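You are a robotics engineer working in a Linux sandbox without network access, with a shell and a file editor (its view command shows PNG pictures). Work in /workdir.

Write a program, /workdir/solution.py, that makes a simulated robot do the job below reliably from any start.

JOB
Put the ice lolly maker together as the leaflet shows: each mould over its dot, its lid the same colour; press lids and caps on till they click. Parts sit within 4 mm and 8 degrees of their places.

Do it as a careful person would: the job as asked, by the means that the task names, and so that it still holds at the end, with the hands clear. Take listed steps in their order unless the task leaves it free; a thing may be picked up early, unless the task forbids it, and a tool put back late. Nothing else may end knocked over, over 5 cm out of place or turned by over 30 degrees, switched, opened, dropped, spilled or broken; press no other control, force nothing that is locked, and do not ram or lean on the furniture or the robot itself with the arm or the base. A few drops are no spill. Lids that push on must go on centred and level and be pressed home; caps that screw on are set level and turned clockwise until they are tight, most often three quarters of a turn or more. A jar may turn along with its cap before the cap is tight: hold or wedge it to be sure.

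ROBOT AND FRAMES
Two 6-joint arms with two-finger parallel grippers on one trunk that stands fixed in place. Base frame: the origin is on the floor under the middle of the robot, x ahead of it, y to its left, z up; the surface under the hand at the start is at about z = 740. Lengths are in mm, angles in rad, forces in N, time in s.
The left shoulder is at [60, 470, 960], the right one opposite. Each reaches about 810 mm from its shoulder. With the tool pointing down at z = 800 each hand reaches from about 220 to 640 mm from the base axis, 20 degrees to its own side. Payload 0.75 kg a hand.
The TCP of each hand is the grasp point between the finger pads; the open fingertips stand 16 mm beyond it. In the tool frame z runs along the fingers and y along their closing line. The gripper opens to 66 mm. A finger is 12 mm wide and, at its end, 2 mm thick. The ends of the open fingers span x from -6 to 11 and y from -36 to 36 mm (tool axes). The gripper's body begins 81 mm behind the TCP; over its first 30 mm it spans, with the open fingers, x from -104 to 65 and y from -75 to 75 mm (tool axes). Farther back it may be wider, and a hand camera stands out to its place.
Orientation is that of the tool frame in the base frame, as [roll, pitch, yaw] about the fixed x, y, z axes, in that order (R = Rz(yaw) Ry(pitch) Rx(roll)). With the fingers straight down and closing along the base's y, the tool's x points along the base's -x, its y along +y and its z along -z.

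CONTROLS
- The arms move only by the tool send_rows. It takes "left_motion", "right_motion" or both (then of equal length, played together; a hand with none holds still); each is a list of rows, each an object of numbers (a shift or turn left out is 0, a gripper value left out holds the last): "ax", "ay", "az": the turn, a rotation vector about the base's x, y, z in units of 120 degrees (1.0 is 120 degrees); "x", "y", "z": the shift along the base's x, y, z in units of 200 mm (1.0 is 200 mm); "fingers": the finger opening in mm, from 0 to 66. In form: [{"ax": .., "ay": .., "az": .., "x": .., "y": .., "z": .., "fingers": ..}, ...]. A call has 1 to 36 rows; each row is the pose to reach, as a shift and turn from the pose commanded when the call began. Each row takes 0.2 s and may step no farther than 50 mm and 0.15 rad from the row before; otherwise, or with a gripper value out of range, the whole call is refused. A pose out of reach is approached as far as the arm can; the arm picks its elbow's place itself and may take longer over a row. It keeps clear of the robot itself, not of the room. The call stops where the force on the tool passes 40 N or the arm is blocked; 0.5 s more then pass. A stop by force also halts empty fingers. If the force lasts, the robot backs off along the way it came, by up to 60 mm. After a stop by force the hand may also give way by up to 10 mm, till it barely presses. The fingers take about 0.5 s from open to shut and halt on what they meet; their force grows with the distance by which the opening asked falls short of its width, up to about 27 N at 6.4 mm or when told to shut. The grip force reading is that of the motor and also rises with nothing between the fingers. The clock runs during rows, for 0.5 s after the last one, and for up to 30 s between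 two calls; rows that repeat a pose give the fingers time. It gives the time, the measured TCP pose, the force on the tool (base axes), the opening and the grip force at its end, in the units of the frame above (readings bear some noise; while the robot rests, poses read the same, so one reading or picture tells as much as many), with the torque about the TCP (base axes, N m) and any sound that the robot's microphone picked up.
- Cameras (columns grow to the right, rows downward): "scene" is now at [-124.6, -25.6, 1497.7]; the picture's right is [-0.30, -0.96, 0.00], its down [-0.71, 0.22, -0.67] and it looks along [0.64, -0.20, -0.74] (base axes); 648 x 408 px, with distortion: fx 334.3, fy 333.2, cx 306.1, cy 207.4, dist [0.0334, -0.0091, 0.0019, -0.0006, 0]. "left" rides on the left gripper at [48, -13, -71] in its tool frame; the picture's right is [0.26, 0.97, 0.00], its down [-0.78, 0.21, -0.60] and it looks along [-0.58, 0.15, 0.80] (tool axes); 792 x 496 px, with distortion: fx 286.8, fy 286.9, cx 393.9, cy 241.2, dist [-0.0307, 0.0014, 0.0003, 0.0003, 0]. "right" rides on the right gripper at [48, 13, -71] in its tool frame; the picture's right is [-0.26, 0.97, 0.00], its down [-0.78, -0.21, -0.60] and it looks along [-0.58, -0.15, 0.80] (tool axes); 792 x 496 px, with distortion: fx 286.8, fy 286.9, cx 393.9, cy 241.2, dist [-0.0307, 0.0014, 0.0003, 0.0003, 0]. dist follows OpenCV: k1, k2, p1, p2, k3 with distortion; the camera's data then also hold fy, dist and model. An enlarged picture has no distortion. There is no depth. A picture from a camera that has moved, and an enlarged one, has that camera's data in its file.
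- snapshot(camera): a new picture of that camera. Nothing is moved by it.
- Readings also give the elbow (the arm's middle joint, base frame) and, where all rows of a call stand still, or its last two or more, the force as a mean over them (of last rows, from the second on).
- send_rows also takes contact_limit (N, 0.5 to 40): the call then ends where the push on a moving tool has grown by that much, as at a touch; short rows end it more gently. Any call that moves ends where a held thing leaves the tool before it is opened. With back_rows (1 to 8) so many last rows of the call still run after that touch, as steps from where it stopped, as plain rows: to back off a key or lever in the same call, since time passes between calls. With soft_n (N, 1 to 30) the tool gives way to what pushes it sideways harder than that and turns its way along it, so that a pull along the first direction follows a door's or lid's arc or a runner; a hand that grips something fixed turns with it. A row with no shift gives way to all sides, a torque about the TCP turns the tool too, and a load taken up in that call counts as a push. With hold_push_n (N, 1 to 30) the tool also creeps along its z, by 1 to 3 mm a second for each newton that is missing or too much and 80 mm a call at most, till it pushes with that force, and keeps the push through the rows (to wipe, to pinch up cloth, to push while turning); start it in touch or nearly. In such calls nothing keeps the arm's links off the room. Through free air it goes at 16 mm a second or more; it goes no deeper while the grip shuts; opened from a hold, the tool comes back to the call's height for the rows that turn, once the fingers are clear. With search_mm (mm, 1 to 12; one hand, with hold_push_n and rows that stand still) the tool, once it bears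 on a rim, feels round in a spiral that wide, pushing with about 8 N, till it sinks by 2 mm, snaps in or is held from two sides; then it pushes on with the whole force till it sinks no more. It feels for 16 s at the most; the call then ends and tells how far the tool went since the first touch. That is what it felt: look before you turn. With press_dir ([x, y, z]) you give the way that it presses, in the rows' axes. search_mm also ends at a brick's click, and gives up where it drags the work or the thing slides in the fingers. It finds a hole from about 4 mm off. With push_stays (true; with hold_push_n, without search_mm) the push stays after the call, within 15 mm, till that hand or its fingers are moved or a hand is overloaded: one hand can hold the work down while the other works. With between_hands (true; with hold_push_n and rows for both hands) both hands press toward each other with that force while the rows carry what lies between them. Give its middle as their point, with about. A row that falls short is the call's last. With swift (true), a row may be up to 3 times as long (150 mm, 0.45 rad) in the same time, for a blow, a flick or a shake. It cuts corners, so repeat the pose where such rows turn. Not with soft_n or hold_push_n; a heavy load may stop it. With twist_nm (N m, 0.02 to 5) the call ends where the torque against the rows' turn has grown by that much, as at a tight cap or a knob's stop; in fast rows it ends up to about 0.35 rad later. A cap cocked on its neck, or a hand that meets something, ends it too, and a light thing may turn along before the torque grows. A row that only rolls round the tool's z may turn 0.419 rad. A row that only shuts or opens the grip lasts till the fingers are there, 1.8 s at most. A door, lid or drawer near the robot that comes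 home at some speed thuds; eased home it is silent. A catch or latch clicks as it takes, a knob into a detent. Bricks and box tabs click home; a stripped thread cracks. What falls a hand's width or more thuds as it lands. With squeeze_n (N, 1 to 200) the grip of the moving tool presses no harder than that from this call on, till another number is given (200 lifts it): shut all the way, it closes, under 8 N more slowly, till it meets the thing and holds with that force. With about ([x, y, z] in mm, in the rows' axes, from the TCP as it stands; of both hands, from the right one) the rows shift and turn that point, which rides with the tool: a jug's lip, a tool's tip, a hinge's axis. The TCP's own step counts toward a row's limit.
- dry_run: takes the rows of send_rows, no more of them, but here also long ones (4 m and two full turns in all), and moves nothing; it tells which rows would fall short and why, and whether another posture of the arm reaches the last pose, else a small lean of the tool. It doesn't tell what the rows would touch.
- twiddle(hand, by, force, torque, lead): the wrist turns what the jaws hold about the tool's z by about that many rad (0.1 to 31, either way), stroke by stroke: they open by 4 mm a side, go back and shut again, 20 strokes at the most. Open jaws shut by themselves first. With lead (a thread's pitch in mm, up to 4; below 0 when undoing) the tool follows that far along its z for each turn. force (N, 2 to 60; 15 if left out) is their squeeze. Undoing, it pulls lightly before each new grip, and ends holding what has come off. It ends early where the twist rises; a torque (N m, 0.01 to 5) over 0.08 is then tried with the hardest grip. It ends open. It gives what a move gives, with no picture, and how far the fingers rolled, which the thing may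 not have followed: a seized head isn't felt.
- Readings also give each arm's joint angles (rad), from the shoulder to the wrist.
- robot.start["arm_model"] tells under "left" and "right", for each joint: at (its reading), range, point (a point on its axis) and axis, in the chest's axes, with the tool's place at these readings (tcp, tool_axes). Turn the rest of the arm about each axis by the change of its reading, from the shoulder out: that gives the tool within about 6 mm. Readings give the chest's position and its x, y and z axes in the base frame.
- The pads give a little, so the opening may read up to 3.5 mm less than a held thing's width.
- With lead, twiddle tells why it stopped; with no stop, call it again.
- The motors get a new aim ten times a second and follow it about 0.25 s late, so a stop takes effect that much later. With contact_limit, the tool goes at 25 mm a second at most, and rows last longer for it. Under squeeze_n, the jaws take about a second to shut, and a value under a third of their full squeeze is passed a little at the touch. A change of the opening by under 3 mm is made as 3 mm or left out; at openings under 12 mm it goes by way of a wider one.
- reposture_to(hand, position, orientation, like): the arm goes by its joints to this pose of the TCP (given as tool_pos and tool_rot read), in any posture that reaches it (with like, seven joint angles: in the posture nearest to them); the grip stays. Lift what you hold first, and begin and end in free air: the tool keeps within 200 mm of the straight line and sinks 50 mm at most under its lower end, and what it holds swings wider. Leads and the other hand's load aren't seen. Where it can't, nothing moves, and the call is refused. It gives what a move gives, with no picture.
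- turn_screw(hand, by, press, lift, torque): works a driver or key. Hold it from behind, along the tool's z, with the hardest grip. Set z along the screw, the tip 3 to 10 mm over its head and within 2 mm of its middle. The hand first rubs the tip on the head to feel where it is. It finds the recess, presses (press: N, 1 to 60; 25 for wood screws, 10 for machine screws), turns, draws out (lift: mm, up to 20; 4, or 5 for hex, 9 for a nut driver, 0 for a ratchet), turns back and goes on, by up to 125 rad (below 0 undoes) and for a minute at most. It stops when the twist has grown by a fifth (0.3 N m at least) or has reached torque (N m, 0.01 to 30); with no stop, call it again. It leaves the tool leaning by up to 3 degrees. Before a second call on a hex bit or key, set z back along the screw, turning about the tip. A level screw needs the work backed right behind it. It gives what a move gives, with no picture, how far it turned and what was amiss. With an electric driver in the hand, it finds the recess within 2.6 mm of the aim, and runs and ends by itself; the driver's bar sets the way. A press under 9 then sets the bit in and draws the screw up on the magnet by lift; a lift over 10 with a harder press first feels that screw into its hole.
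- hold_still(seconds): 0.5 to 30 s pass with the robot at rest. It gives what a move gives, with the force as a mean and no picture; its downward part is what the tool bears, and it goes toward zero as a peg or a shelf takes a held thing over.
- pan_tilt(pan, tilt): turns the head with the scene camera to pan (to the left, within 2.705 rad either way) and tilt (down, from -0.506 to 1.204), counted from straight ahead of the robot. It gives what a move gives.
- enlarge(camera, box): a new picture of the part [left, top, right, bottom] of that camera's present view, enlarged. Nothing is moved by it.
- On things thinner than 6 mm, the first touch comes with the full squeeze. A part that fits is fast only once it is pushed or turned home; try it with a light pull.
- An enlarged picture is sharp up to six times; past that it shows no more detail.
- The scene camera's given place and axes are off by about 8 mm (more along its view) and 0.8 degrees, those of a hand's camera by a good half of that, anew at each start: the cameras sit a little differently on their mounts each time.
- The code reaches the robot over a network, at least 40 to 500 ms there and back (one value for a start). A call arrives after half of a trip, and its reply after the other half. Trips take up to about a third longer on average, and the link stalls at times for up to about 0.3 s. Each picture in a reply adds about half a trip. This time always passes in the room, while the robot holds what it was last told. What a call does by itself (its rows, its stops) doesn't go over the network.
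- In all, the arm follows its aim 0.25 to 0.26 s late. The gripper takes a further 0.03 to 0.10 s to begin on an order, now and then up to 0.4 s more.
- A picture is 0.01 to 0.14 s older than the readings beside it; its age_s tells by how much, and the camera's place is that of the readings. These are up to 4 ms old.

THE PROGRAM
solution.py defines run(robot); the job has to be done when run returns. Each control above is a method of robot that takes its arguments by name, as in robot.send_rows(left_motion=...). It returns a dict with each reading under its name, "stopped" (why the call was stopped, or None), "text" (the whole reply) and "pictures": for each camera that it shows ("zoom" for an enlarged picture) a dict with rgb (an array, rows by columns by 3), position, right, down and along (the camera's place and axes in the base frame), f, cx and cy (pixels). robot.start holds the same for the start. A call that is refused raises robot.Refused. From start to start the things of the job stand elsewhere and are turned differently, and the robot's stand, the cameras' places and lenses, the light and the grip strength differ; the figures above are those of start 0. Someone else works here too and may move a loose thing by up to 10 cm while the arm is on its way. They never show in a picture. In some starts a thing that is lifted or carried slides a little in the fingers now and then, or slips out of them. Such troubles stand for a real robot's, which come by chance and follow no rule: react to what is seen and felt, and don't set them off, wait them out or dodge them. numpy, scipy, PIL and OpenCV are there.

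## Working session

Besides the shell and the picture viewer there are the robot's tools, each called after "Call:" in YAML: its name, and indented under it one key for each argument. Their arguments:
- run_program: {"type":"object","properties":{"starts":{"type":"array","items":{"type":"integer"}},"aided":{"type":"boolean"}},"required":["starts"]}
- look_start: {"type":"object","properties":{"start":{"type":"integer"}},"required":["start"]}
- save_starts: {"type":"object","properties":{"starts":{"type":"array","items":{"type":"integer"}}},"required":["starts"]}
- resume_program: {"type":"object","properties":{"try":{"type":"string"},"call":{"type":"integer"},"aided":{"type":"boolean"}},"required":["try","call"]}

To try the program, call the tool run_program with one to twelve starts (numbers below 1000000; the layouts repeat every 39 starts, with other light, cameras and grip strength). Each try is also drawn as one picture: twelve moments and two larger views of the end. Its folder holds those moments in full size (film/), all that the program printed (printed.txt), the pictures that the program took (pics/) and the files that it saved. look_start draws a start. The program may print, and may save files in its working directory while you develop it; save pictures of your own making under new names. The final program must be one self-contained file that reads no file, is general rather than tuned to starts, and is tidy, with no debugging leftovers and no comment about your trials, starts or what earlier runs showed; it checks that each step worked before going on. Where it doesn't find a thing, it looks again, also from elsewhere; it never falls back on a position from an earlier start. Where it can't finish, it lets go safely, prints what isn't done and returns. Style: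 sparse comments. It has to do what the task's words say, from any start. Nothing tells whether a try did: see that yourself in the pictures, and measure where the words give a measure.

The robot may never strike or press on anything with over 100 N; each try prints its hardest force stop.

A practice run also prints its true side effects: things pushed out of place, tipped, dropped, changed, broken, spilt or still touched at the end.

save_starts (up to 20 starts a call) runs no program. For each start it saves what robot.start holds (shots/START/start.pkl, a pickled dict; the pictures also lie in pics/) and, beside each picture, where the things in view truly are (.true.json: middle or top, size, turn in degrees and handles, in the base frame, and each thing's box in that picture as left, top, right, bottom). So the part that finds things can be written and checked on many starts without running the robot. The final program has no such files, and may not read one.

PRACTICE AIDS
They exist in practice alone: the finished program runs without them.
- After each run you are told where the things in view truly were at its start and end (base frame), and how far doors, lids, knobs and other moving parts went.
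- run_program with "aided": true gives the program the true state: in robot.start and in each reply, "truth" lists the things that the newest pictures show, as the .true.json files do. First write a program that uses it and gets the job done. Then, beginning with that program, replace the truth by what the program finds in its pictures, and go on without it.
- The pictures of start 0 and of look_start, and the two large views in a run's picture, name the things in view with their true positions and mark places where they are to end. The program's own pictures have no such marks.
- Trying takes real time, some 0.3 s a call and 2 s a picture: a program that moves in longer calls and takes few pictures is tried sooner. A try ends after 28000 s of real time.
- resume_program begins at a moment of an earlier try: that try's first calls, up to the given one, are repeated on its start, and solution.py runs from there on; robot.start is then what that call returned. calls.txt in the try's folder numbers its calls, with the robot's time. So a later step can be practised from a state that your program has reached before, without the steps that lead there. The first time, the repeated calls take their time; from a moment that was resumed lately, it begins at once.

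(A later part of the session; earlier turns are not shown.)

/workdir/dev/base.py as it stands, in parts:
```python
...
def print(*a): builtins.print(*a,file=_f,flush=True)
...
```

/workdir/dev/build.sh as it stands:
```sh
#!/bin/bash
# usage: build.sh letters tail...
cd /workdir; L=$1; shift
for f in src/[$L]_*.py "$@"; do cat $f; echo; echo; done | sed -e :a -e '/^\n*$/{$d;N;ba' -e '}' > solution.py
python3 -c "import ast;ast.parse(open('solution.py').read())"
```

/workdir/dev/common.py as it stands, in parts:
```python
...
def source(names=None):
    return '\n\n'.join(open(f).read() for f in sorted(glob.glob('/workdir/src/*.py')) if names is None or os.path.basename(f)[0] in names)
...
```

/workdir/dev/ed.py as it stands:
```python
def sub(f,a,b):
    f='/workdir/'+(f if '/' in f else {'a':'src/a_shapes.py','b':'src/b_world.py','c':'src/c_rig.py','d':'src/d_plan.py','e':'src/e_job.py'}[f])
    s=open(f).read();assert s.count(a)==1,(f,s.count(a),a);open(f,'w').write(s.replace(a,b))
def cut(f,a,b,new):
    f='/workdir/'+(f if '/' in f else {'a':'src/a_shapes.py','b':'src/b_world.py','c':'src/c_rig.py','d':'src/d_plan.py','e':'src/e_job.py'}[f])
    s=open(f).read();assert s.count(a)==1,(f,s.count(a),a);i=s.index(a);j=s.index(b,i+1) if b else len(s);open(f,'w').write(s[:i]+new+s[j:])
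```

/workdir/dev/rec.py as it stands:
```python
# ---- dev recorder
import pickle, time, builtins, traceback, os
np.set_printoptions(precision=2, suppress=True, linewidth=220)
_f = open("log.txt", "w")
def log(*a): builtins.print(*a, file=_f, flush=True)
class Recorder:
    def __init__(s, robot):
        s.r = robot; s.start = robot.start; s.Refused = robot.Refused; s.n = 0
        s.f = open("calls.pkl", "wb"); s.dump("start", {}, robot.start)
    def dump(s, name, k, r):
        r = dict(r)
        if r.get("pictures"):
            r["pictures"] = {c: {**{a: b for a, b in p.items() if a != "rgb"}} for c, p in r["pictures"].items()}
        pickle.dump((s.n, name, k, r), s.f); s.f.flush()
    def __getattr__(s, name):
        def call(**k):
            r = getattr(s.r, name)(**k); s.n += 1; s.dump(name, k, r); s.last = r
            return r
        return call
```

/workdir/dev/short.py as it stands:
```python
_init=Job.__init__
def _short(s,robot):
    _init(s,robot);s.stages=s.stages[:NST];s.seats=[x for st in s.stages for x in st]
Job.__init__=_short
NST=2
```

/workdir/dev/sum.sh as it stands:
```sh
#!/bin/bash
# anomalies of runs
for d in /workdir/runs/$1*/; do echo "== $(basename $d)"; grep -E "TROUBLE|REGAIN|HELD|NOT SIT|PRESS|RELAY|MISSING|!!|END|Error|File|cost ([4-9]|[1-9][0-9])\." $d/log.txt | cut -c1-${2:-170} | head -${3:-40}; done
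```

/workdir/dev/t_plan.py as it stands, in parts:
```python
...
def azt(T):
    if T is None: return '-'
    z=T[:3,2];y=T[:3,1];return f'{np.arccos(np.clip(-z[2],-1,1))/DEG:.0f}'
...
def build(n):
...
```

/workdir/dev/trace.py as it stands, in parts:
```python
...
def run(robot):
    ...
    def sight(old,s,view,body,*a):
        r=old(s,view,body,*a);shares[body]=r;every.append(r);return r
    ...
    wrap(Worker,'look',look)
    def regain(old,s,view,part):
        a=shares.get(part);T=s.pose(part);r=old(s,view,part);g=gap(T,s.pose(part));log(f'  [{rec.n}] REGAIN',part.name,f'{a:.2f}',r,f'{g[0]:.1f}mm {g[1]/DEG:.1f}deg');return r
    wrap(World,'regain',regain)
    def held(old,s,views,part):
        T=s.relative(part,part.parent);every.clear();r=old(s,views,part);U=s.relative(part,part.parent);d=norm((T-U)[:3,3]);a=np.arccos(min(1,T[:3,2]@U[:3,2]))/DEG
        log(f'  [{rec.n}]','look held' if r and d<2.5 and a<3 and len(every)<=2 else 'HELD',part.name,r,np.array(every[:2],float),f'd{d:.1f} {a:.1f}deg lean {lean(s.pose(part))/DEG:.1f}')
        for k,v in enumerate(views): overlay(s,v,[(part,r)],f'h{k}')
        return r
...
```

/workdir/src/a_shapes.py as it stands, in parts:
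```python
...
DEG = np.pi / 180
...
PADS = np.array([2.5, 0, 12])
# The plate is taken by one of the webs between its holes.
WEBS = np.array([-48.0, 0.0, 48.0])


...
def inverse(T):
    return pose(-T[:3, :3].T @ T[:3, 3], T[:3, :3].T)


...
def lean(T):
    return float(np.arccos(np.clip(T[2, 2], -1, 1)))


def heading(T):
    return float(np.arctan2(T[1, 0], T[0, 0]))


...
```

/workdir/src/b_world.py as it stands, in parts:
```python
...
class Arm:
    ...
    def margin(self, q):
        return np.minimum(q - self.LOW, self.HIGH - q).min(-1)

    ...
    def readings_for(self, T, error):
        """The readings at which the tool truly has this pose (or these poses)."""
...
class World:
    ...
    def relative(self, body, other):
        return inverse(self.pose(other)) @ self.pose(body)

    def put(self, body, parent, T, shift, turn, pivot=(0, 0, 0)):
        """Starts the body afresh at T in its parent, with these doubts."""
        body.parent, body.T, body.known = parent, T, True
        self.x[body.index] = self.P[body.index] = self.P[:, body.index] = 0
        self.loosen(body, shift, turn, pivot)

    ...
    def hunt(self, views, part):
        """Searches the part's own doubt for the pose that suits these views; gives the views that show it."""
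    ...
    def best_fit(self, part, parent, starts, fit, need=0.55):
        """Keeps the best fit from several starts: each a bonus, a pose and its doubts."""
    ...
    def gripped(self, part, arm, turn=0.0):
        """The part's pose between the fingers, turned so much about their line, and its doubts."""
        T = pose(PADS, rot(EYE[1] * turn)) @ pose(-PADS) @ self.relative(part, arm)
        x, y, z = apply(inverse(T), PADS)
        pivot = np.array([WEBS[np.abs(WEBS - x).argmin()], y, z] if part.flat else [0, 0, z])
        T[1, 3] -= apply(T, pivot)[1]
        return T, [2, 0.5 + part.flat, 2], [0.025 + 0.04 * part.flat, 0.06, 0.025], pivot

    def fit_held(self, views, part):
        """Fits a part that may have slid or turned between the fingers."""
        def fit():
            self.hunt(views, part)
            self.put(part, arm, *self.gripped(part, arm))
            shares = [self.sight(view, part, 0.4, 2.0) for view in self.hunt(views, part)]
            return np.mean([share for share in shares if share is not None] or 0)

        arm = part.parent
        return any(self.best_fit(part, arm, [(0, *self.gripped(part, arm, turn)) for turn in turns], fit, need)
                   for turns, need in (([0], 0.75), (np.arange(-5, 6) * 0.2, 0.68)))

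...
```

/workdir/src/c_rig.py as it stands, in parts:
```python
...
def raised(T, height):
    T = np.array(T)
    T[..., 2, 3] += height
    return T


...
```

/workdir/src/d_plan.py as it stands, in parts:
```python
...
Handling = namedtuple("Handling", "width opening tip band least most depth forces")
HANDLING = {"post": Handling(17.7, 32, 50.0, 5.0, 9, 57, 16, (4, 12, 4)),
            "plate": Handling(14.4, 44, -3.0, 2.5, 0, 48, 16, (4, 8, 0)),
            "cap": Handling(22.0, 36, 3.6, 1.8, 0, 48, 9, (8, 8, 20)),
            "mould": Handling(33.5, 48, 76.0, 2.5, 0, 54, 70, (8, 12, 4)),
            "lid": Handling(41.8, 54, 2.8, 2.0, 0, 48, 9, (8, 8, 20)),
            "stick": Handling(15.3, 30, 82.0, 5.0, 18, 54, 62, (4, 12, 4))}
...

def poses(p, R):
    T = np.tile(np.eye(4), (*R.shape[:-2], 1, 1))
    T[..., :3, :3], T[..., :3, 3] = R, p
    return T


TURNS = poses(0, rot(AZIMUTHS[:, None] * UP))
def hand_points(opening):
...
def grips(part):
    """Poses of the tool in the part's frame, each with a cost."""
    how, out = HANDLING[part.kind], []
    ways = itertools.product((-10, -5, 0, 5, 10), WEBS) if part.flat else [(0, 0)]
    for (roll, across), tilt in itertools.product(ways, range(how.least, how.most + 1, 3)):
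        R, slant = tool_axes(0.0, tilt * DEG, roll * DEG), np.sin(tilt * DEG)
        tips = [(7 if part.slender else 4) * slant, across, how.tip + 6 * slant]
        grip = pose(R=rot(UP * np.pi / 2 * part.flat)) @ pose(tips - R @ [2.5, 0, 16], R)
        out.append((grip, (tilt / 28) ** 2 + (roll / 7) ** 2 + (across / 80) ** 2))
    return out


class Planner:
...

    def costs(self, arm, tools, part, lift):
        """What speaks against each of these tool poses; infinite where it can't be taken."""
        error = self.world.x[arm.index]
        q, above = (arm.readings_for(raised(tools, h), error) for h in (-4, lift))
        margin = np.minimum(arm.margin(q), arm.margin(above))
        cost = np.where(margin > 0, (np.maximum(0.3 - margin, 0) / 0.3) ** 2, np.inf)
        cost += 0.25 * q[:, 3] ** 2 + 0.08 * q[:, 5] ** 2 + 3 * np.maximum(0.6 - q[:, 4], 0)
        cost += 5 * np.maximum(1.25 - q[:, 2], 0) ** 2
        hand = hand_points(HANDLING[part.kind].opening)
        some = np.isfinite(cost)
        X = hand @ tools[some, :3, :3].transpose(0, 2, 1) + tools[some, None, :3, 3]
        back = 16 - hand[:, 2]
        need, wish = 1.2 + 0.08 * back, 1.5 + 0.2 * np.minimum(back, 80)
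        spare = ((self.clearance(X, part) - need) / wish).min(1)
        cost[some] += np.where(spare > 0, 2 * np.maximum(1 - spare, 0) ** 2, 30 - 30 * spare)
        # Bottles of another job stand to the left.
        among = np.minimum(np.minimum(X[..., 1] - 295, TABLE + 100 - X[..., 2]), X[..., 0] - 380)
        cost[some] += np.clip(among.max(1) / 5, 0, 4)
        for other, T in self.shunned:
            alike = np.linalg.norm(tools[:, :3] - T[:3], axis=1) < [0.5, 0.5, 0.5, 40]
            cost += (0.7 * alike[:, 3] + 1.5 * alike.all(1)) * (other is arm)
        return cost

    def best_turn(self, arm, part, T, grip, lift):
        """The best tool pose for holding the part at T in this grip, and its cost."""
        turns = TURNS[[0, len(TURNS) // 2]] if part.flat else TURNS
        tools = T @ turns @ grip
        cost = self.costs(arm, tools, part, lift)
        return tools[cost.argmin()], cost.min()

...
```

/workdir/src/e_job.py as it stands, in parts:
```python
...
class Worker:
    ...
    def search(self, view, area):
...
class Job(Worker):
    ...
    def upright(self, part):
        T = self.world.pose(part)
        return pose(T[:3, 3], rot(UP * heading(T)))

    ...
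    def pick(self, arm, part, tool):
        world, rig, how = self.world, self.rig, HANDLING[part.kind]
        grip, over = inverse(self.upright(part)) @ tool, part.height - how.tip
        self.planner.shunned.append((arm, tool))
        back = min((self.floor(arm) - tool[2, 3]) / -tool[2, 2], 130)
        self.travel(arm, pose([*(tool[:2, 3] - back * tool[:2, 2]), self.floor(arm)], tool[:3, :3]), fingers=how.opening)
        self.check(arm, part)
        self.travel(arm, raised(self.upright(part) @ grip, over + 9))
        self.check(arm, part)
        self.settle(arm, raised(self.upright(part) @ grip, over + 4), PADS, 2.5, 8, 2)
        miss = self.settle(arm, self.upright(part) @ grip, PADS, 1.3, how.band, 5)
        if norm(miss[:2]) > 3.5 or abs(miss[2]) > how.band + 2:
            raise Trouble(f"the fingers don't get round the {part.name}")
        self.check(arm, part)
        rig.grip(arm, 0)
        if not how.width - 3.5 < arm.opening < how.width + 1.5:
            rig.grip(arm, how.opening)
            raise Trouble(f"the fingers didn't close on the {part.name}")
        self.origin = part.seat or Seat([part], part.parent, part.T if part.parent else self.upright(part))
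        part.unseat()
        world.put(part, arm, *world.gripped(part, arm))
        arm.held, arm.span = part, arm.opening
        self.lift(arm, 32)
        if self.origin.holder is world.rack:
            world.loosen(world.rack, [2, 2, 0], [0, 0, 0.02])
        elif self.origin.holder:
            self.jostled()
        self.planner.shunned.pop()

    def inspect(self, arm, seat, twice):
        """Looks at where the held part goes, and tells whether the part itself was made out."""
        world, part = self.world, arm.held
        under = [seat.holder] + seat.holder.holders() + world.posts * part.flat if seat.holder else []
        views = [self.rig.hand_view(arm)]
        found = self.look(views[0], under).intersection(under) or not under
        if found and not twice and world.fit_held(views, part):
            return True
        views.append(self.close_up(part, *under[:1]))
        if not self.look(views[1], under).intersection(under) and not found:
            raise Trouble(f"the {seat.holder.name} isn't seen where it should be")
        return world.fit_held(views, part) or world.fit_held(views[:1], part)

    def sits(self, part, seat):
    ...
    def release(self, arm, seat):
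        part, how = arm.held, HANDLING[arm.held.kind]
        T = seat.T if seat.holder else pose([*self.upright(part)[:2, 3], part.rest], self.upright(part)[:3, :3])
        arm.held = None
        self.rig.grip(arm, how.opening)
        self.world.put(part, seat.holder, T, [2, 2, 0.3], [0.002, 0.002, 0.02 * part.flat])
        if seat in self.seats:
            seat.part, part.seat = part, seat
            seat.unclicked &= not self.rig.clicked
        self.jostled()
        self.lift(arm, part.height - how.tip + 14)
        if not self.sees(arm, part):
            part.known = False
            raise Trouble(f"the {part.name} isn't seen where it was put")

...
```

```bash
cd /workdir/dev; cat > t_pl.py <<'E'
import t_plan
from t_plan import *
exec(source('e'),t_plan.__dict__)
for n in range(20):
    w=build(n);print(n,w.plate.T[:2,3].round(),round(heading(w.plate.T)/DEG),w.base.T[:2,3].round(),round(heading(w.base.T)/DEG),end=' | ')
    if n%2: print()
w=build(14);w.plate.T[0,3]+=15
for arm in w.arms:
  for g,c in grips(w.plate):
    for k in (0,18):
        T=w.plate.T@TURNS[k]@g;q=arm.readings_for(raised(T,-4),w.x[arm.index]);q2=arm.readings_for(raised(T,35),w.x[arm.index]);m=min(arm.margin(q),arm.margin(q2))
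        if m>-0.12: print(arm.name,azt(T),T[:2,3].round(),q.round(2),round(m,2))
E
python3 t_pl.py | head -40
```

```text
0 [536. -10.] -85 [404. -16.] -83 | 1 [539. -67.] -90 [418. -51.] -96 | 
2 [603.  -8.] -87 [471. -11.] -100 | 3 [ 599. -110.] -88 [ 487. -124.] -91 | 
4 [ 546. -123.] -93 [415. -69.] -91 | 5 [ 549. -149.] -99 [ 427. -113.] -90 | 
6 [631. -66.] -90 [525. -70.] -88 | 7 [597.  33.] -79 [477.  16.] -93 | 
8 [573.  34.] -90 [471. -18.] -89 | 9 [547.   6.] -90 [434.  -1.] -93 | 
10 [552. -36.] -94 [404.  39.] -88 | 11 [537. -94.] -92 [418. -71.] -88 | 
12 [624.  22.] -93 [480. -27.] -95 | 13 [587.  12.] -89 [476.  35.] -95 | 
14 [623. -20.] -102 [474.   0.] -81 | 15 [534. -54.] -93 [428. -37.] -92 | 
16 [640. -55.] -90 [514. -49.] -83 | 17 [554. -50.] -83 [432. -54.] -96 | 
18 [614. -47.] -83 [451. -93.] 91 | 19 [564. -20.] -92 [427. -44.] -85 | 
left 48 [641.  30.] [ 0.73  1.28  0.61 -0.6   0.54  0.89] -0.11
left 46 [642.  31.] [ 0.69  1.26  0.63 -0.36  0.5   0.66] -0.09
left 49 [642.  31.] [ 0.7   1.23  0.71 -0.5   0.41  0.79] -0.06
right 34 [623. -69.] [ 0.71  1.25  0.54 -0.43  0.88  1.07] -0.08
right 37 [623. -69.] [ 0.72  1.22  0.63 -0.52  0.82  1.15] -0.05
right 40 [622. -69.] [ 0.74  1.2   0.7  -0.62  0.77  1.23] -0.03
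right 43 [622. -68.] [ 0.75  1.19  0.75 -0.72  0.73  1.33] -0.02
right 46 [621. -68.] [ 0.76  1.18  0.8  -0.83  0.7   1.43] -0.01
right 49 [621. -68.] [ 0.77  1.17  0.83 -0.95  0.68  1.53] -0.0
right 42 [622. -67.] [ 0.77  1.29  0.54 -0.69  0.91  1.27] -0.12
right 45 [621. -67.] [ 0.78  1.26  0.61 -0.79  0.87  1.36] -0.09
right 48 [621. -67.] [ 0.79  1.25  0.66 -0.89  0.84  1.45] -0.08
```

```bash
cd /workdir/dev; python3 - <<'E'
from ed import *
sub('a','''# The plate is taken by one of the webs between its holes.
WEBS = np.array([-48.0, 0.0, 48.0])
''','''# The plate is taken by a web: between two holes, or between the last hole and the end.
WEBS = np.array([-111.2, -48, 0, 48, 111.2])
''')
sub('d','''            "plate": Handling(14.4, 44, -3.0, 2.5, 0, 48, 16, (4, 8, 0)),
''','''            "plate": Handling(14.4, 44, -3.0, 2.5, 0, 48, 16, (4, 8, 0)),
            "plate's end": Handling(44.0, 64, -3.0, 2.5, 0, 48, 16, (4, 8, 0)),
''')
sub('d','''def poses(p, R):''','''def handling(part, grip):
    return HANDLING["plate's end" if abs(grip[0, 3]) > 80 and part.flat else part.kind]


def poses(p, R):''')
sub('d','(-10, -5, 0, 5, 10), WEBS','(-8, -4, 0, 4, 8), WEBS')
sub('d','(roll / 7) ** 2 + (across / 80) ** 2','(roll / 6) ** 2 + (across / 70) ** 2')
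sub('d','def costs(self, arm, tools, part, lift):','def costs(self, arm, tools, part, opening, lift):')
sub('d','hand = hand_points(HANDLING[part.kind].opening)','hand = hand_points(opening)')
sub('d','cost = self.costs(arm, tools, part, lift)','cost = self.costs(arm, tools, part, handling(part, grip).opening, lift)')
sub('e','''        world, rig, how = self.world, self.rig, HANDLING[part.kind]
        grip, over = inverse(self.upright(part)) @ tool, part.height - how.tip
''','''        world, rig, grip = self.world, self.rig, inverse(self.upright(part)) @ tool
        how = handling(part, grip)
        over = part.height - how.tip
''')
sub('e','part, how = arm.held, HANDLING[arm.held.kind]','part, how = arm.held, handling(arm.held, self.world.relative(arm, arm.held))')
E
(python3 t_choose2.py 0,0 > /tmp/a.txt & python3 t_choose2.py 25,0 > /tmp/b.txt; wait); paste <(cut -d'|' -f1,3 /tmp/a.txt) <(cut -d'|' -f3 /tmp/b.txt) | paste - - ; sed -i 's/f.cost {c:.1f}.,azt(tool)/f"cost {c:.1f}",azt(tool),(inverse(s.world.pose(part))@tool)[0,3].round()*part.flat/' trace.py; grep -c "part.flat" trace.py; cd ..; dev/build.sh abcde dev/rec.py dev/short.py dev/trace.py
```

```text
0 | pl r27/2 1s	 pl r30/3 2s	1 | pl r18/1 1s	 pl r21/2 2s
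2 | pl r30/5 2s	 pl r33/6 2s	3 | pl r24/2 1s	 pl r27/2 1s
4 | pl r9/1 1s	 pl r15/1 2s	5 | pl r15/1 1s	 pl r12/1 1s
6 | pl r30/4 2s	 pl r34/7 2s	7 | pl l27/5 2s	 pl l31/7 3s
8 | pl l18/4 2s	 pl l21/4 2s	9 | pl l30/3 1s	 pl l33/4 2s
10 | pl r24/2 2s	 pl r27/3 2s	11 | pl r12/1 1s	 pl r15/1 1s
12 | pl r36/7 2s	 pl r45/9 2s	13 | pl l30/4 2s	 pl l34/7 3s
14 | pl r17/7 2s	 pl r22/38 3s	15 | pl r18/1 1s	 pl r21/2 1s
16 | pl r39/5 2s	 pl r48/9 2s	17 | pl r24/2 1s	 pl r27/2 1s
18 | pl r36/4 2s	 pl r39/5 2s	19 | pl r27/3 1s	 pl r30/4 2s
1
```

Call:
run_program:
  starts: [14,12,55,47]
  aided: true

```text
start 14: the program ran to its end; ended at 172 s after 107 calls; force stops 0; side effects: none; picture: runs/019_start14/film.png
truly, at the start (base frame, mm): lolly stand base middle [474.0, 0.0, 754.0], turned -81.0 degrees; mould plate middle [623.0, -20.0, 757.0], turned -102.0 degrees; stand post middle [495.0, -194.0, 793.0], turned -94.0 degrees; stand post middle [545.0, -198.0, 793.0], turned -94.0 degrees; red lolly mould middle [545.0, 273.0, 784.0], turned -55.0 degrees; lolly stick middle [491.0, -239.0, 795.0], turned -94.0 degrees; yellow lolly mould middle [396.0, 234.0, 784.0], turned 30.0 degrees; lolly stick middle [488.0, -284.0, 795.0], turned -94.0 degrees; green lolly mould middle [317.0, 35.0, 784.0], turned -112.0 degrees; lolly stick middle [541.0, -242.0, 795.0], turned -94.0 degrees; blue lolly mould middle [568.0, 177.0, 784.0], turned -4.0 degrees; lolly stick middle [538.0, -287.0, 795.0], turned -94.0 degrees; post cap middle [379.0, -170.0, 748.0], turned 162.0 degrees; post cap middle [420.0, -226.0, 748.0], turned -49.0 degrees; red mould lid middle [678.0, -318.0, 750.0], turned 132.0 degrees; yellow mould lid middle [425.0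, -342.0, 750.0], turned 58.0 degrees
truly, at the end (base frame, mm): lolly stand base middle [473.0, -1.0, 754.0], turned -81.0 degrees; mould plate middle [473.0, -1.0, 827.0], turned -81.0 degrees; stand post middle [455.0, 113.0, 796.0], turned 12.0 degrees; stand post middle [492.0, -114.0, 796.0], turned -129.0 degrees; red lolly mould middle [545.0, 273.0, 784.0], turned -55.0 degrees; lolly stick middle [490.0, -240.0, 795.0], turned -94.0 degrees; yellow lolly mould middle [396.0, 234.0, 784.0], turned 30.0 degrees; lolly stick middle [487.0, -284.0, 795.0], turned -94.0 degrees; green lolly mould middle [317.0, 35.0, 784.0], turned -112.0 degrees; lolly stick middle [540.0, -243.0, 795.0], turned -94.0 degrees; blue lolly mould middle [568.0, 177.0, 784.0], turned -4.0 degrees; lolly stick middle [537.0, -288.0, 795.0], turned -94.0 degrees; post cap middle [379.0, -170.0, 748.0], turned 162.0 degrees; post cap middle [420.0, -226.0, 748.0], turned -49.0 degrees; red mould lid middle [678.0, -318.0, 750.0], turned 132.0 degrees; yellow mould lid middle [425.0, -342.0, 750.0], turned 58.0 degrees
The lolly maker is put together.

start 12: the program ran to its end; ended at 196 s after 116 calls; force stops 0; side effects: none; picture: runs/019_start12/film.png
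truly, at the start (base frame, mm): lolly stand base middle [480.0, -27.0, 754.0], turned -95.0 degrees; mould plate middle [624.0, 22.0, 757.0], turned -93.0 degrees; stand post middle [525.0, -205.0, 793.0], turned -86.0 degrees; stand post middle [575.0, -202.0, 793.0], turned -86.0 degrees; red lolly mould middle [363.0, 0.0, 784.0], turned -89.0 degrees; lolly stick middle [528.0, -250.0, 795.0], turned -86.0 degrees; yellow lolly mould middle [640.0, 211.0, 784.0], turned -59.0 degrees; lolly stick middle [531.0, -295.0, 795.0], turned -86.0 degrees; green lolly mould middle [518.0, 180.0, 784.0], turned -135.0 degrees; lolly stick middle [578.0, -247.0, 795.0], turned -86.0 degrees; blue lolly mould middle [353.0, 223.0, 784.0], turned -10.0 degrees; lolly stick middle [581.0, -292.0, 795.0], turned -86.0 degrees; post cap middle [357.0, 107.0, 748.0], turned 155.0 degrees; post cap middle [307.0, -232.0, 748.0], turned 33.0 degrees; red mould lid middle [411.0, -307.0, 750.0], turned -125.0 degrees; yellow mould lid middle [363.0, -175.0, 750.0], turned 175.0 degrees
truly, at the end (base frame, mm): lolly stand base middle [480.0, -27.0, 754.0], turned -95.0 degrees; mould plate middle [480.0, -27.0, 828.0], turned -95.0 degrees; stand post middle [489.0, 88.0, 796.0], turned 11.0 degrees; stand post middle [470.0, -142.0, 796.0], turned -10.0 degrees; red lolly mould middle [363.0, 0.0, 784.0], turned -89.0 degrees; lolly stick middle [525.0, -255.0, 795.0], turned -84.0 degrees; yellow lolly mould middle [640.0, 211.0, 784.0], turned -59.0 degrees; lolly stick middle [529.0, -300.0, 795.0], turned -84.0 degrees; green lolly mould middle [518.0, 180.0, 784.0], turned -135.0 degrees; lolly stick middle [575.0, -250.0, 795.0], turned -84.0 degrees; blue lolly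 mould middle [353.0, 223.0, 784.0], turned -10.0 degrees; lolly stick middle [579.0, -295.0, 795.0], turned -84.0 degrees; post cap middle [357.0, 107.0, 748.0], turned 155.0 degrees; post cap middle [307.0, -232.0, 748.0], turned 33.0 degrees; red mould lid middle [411.0, -307.0, 750.0], turned -125.0 degrees; yellow mould lid middle [363.0, -175.0, 750.0], turned 175.0 degrees
The lolly maker is put together.

start 55: the program ran to its end; ended at 177 s after 107 calls; force stops 0; side effects: none; picture: runs/019_start55/film.png
truly, at the start (base frame, mm): lolly stand base middle [514.0, -49.0, 754.0], turned -83.0 degrees; mould plate middle [640.0, -55.0, 757.0], turned -90.0 degrees; stand post middle [552.0, -287.0, 793.0], turned -72.0 degrees; stand post middle [599.0, -271.0, 793.0], turned -72.0 degrees; red lolly mould middle [542.0, 140.0, 784.0], turned 164.0 degrees; lolly stick middle [565.0, -329.0, 795.0], turned -72.0 degrees; yellow lolly mould middle [615.0, 173.0, 784.0], turned 37.0 degrees; lolly stick middle [579.0, -372.0, 795.0], turned -72.0 degrees; green lolly mould middle [469.0, 192.0, 784.0], turned 127.0 degrees; lolly stick middle [613.0, -314.0, 795.0], turned -72.0 degrees; blue lolly mould middle [368.0, 198.0, 784.0], turned -174.0 degrees; lolly stick middle [627.0, -357.0, 795.0], turned -72.0 degrees; post cap middle [407.0, -129.0, 748.0], turned 13.0 degrees; post cap middle [720.0, -259.0, 748.0], turned 46.0 degrees; red mould lid middle [452.0, -369.0, 750.0], turned 168.0 degrees; yellow mould lid middle [365.0, -395.0, 750.0], turned -130.0 degrees
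truly, at the end (base frame, mm): lolly stand base middle [513.0, -49.0, 754.0], turned -83.0 degrees; mould plate middle [513.0, -50.0, 827.0], turned -83.0 degrees; stand post middle [499.0, 65.0, 796.0], turned -2.0 degrees; stand post middle [527.0, -164.0, 796.0], turned -8.0 degrees; red lolly mould middle [542.0, 140.0, 784.0], turned 164.0 degrees; lolly stick middle [564.0, -331.0, 795.0], turned -71.0 degrees; yellow lolly mould middle [615.0, 173.0, 784.0], turned 37.0 degrees; lolly stick middle [579.0, -374.0, 795.0], turned -71.0 degrees; green lolly mould middle [469.0, 192.0, 784.0], turned 127.0 degrees; lolly stick middle [611.0, -315.0, 795.0], turned -71.0 degrees; blue lolly mould middle [368.0, 198.0, 784.0], turned -174.0 degrees; lolly stick middle [626.0, -357.0, 795.0], turned -71.0 degrees; post cap middle [407.0, -129.0, 748.0], turned 13.0 degrees; post cap middle [720.0, -259.0, 748.0], turned 46.0 degrees; red mould lid middle [452.0, -369.0, 750.0], turned 168.0 degrees; yellow mould lid middle [365.0, -395.0, 750.0], turned -130.0 degrees
The lolly maker is put together.

start 47: the program ran to its end; ended at 209 s after 122 calls; force stops 0; side effects: none; picture: runs/019_start47/film.png
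truly, at the start (base frame, mm): lolly stand base middle [471.0, -19.0, 754.0], turned -89.0 degrees; mould plate middle [573.0, 34.0, 757.0], turned -90.0 degrees; stand post middle [493.0, -257.0, 793.0], turned -61.0 degrees; stand post middle [537.0, -233.0, 793.0], turned -61.0 degrees; red lolly mould middle [691.0, 232.0, 784.0], turned 23.0 degrees; lolly stick middle [515.0, -297.0, 795.0], turned -61.0 degrees; yellow lolly mould middle [409.0, 223.0, 784.0], turned 98.0 degrees; lolly stick middle [537.0, -336.0, 795.0], turned -61.0 degrees; green lolly mould middle [496.0, 274.0, 784.0], turned 6.0 degrees; lolly stick middle [559.0, -273.0, 795.0], turned -61.0 degrees; blue lolly mould middle [332.0, 272.0, 784.0], turned 137.0 degrees; lolly stick middle [580.0, -312.0, 795.0], turned -61.0 degrees; post cap middle [379.0, -68.0, 748.0], turned -162.0 degrees; post cap middle [296.0, 208.0, 748.0], turned 95.0 degrees; red mould lid middle [379.0, -232.0, 750.0], turned -149.0 degrees; yellow mould lid middle [647.0, -194.0, 750.0], turned -8.0 degrees
truly, at the end (base frame, mm): lolly stand base middle [470.0, -19.0, 754.0], turned -89.0 degrees; mould plate middle [469.0, -19.0, 827.0], turned -88.0 degrees; stand post middle [473.0, -134.0, 796.0], turned 4.0 degrees; stand post middle [467.0, 96.0, 796.0], turned 38.0 degrees; red lolly mould middle [691.0, 232.0, 784.0], turned 23.0 degrees; lolly stick middle [514.0, -299.0, 795.0], turned -60.0 degrees; yellow lolly mould middle [409.0, 223.0, 784.0], turned 98.0 degrees; lolly stick middle [536.0, -338.0, 795.0], turned -60.0 degrees; green lolly mould middle [496.0, 274.0, 784.0], turned 6.0 degrees; lolly stick middle [558.0, -274.0, 795.0], turned -60.0 degrees; blue lolly mould middle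 [332.0, 272.0, 784.0], turned 137.0 degrees; lolly stick middle [580.0, -314.0, 795.0], turned -60.0 degrees; post cap middle [379.0, -68.0, 748.0], turned -162.0 degrees; post cap middle [296.0, 208.0, 748.0], turned 95.0 degrees; red mould lid middle [379.0, -232.0, 750.0], turned -149.0 degrees; yellow mould lid middle [647.0, -194.0, 750.0], turned -8.0 degrees
The lolly maker is put together.
```

```bash
cd /workdir; for s in 14 12 55 47; do echo == $s; grep -m1 -A40 "plate at" runs/019_start$s/log.txt | grep -E "plate at|settle|HELD|held|sink|release|SIT|TROUBLE|!!" | cut -c1-150; done; dev/sum.sh 019 | grep TROUBLE
```

```text
== 14
[82] plate at [620. -28.] -> base [0. 0.] right cost 7.0 az-11 tilt17 -113.0 cpu 2.2 real 148
  [86] settle 0 [-1.4 -1.4  5.5] 0.5deg
  [87] settle 1 [-0.1  0.3  2.4] 0.9deg
  [92] look held plate True [0.93] d1.0 0.7deg lean 0.5
  [95] look held plate True [0.97 0.97] d0.1 0.0deg lean 0.3
  [96] settle 1 [ 0.7 -0.  -0.2] 0.3deg
  [100] sink p0:13.7(0,-1)F2 p0:6.2(-1,-2)F2 p0:0.2(-0,-0)F3 p0:-0.6(-0,-0)F2
  [102] look held plate True [0.97] d0.7 0.9deg lean 0.3
  [102] release az10 tilt16 opening 42.8 span 42.8
== 12
[81] plate at [630.  20.] -> base [0. 0.] left cost 6.7 az-5 tilt39 49.0 cpu 2.5 real 162
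  [88] settle 2 [-2.8  3.6 -5.5] 0.4deg
  [92] settle 4 [-0.6 -0.6 -1. ] 0.5deg
  [97] HELD plate True [0.93] d2.7 1.6deg lean 2.0
  [100] look held plate True [0.92 0.77] d0.5 0.1deg lean 0.2
  [104] settle 4 [-1.8  0.2 -3. ] 1.1deg
  [109] sink p0:11.3(-1,1)F1 p0:6.6(-0,0)F4 p0:5.8(0,-0)F4 p4:2.0(-0,0)F9 p4:2.3(0,-1)F12
  [111] HELD plate True [0.96] d1.4 4.4deg lean 5.3
  [111] release az-6 tilt39 opening 12.9 span 14.8
== 55
[79] plate at [643. -57.] -> base [0. 0.] right cost 5.2 az-0 tilt39 -48.0 cpu 2.1 real 145
  [83] settle 0 [-1.4 -0.4  4.4] 0.3deg
  [86] settle 3 [-0.7  0.2 -1.3] 0.3deg
  [91] HELD plate True [0.92] d0.2 6.7deg lean 7.1
  [94] look held plate True [0.96 0.97] d0.0 0.0deg lean 0.3
  [95] settle 1 [0.5 0.4 2.6] 0.5deg
  [100] sink p0:19.3(1,-0)F3 p0:12.7(-0,-1)F1 p0:7.1(-0,-1)F3 p0:3.6(0,0)F4 p0:-0.5(-0,-1)F2
  [102] look held plate True [0.99] d0.2 0.4deg lean 0.3
  [102] release az7 tilt32 opening 11.6 span 13.4
== 47
[92] plate at [570.  42.] -> base [0. 0.] left cost 3.7 az-0 tilt18 112.0 cpu 1.9 real 171
  [97] settle 0 [0.1 2.4 2.6] 0.3deg
  [99] settle 2 [ 0.8 -0.4  1.6] 0.7deg
  [104] look held plate True [0.96] d0.7 0.9deg lean 1.1
  [107] look held plate True [0.96 0.98] d0.1 0.1deg lean 0.4
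  [108] settle 1 [-0.5 -0.6  1.9] 0.5deg
  [115] sink p0:19.8(1,-0)F3 p0:16.5(1,0)F3 p0:13.5(1,-0)F3 p0:7.7(-2,1)F1 p0:5.9(-0,-1)F4 p0:0.2(-1,1)F1 p0:0.2(-0,-0)F2
  [117] look held plate True [0.95] d0.1 0.1deg lean 0.2
  [117] release az1 tilt18 opening 42.6 span 42.6
```

```bash
cd /workdir; grep -hE "HELD" runs/017*/log.txt | grep -v plate | awk '{ $1=""; $2=""; print}' | grep -E " ([3-9]|[1-9][0-9])\.[0-9]deg" | sort | cut -c1-70 | paste - - | head -40; echo; grep -hE "HELD|look held" runs/017*/log.txt | grep -v plate | sed -E 's/.*(HELD|held) (red |green |blue |yellow )?//' | python3 -c "
import sys,re,collections,numpy as np
D=collections.defaultdict(list)
for l in sys.stdin:
    k=l.split()[0];s=[float(x) for x in re.search(r'\[(.*)\]',l)[1].split()];D[k,len(s)].append(s)
for k in sorted(D): print(k,len(D[k]),np.nanpercentile(np.array(D[k]),[2,10,50],axis=0).T.round(2).tolist())
"
```

```text
  blue mould True [0.81] d5.0 3.8deg lean 4.0	  green mould True [0.68 0.39] d9.9 7.1deg lean 6.5
  green mould True [0.83] d5.1 3.8deg lean 3.4	  post True [0.83] d1.4 3.8deg lean 6.3
  post True [0.89 0.82] d1.4 3.5deg lean 3.2	  post True [0.89 1. ] d0.4 3.1deg lean 3.8
  post True [0.95 0. ] d1.8 3.3deg lean 3.7	  post True [0.95] d0.6 3.3deg lean 5.3
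  post True [0.97] d1.9 4.4deg lean 3.8	  red mould True [0.79] d4.8 3.5deg lean 2.6
  stick True [0.59 0.54] d18.3 11.2deg lean 10.0	  stick True [0.74 0.39] d18.7 13.0deg lean 14.4
  yellow mould True [0.71 0.4 ] d9.4 7.1deg lean 6.1	  yellow mould True [0.84] d8.1 5.8deg lean 4.4
  yellow mould True [0.87] d7.2 4.0deg lean 2.7	

('cap', 1) 36 [[0.79, 0.83, 0.9]]
('cap', 2) 1 [[0.71, 0.71, 0.71], [0.48, 0.48, 0.48]]
('lid', 1) 71 [[0.85, 0.9, 0.95]]
('lid', 2) 1 [[0.7, 0.7, 0.7], [0.26, 0.26, 0.26]]
('mould', 1) 108 [[0.79, 0.82, 0.9]]
('mould', 2) 6 [[0.68, 0.68, 0.72], [0.35, 0.36, 0.4]]
('post', 1) 25 [[0.84, 0.86, 0.93]]
('post', 2) 47 [[0.82, 0.86, 0.91], [0.0, 0.52, 0.95]]
('stick', 1) 26 [[0.76, 0.76, 0.8]]
('stick', 2) 77 [[0.66, 0.68, 0.81], [0.36, 0.57, 0.85]]
```

```bash
cd /workdir/dev; python3 - <<'E'
from ed import *
sub('d','(across / 70) ** 2','(across / 90) ** 2')
cut('b','    def fit_held(self, views, part):','    def regain(','''    def fit_held(self, views, part, need, wide=False):
        """Fits a part that may have slid or turned between the fingers. A turn has to be borne out better."""
        def fit():
            self.hunt(views, part)
            self.put(part, arm, *self.gripped(part, arm))
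            shares = [self.sight(view, part, 0.4, 2.0) for view in self.hunt(views, part)]
            turned = lean(inverse(before) @ self.relative(part, arm))
            return np.mean([share for share in shares if share is not None] or 0) - min(2.5 * turned, 0.15)

        arm, before = part.parent, self.relative(part, part.parent)
        turns = np.arange(-5, 6) * 0.2 if wide else [0]
        return self.best_fit(part, arm, [(0, *self.gripped(part, arm, turn)) for turn in turns], fit, need)

''')
sub('e','world.fit_held(views, part):\n            return True','world.fit_held(views, part, 0.73):\n            return True')
sub('e','        return world.fit_held(views, part) or world.fit_held(views[:1], part)\n','''        return (world.fit_held(views, part, 0.68) or world.fit_held(views, part, 0.55, True)
                or world.fit_held(views[:1], part, 0.55, True))
''')
sub('dev/trace.py','def held(old,s,views,part):','def held(old,s,views,part,*args):')
sub('dev/trace.py','r=old(s,views,part);U','r=old(s,views,part,*args);U')
sub('dev/trace.py',"part.name,r,np.array(every[:2],float)","part.name,r,args,np.array(every[-len(views):] if len(every)<3 else [],float)")
E
cd ..; dev/build.sh abcde dev/rec.py dev/trace.py
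```

```text
(no output)
```

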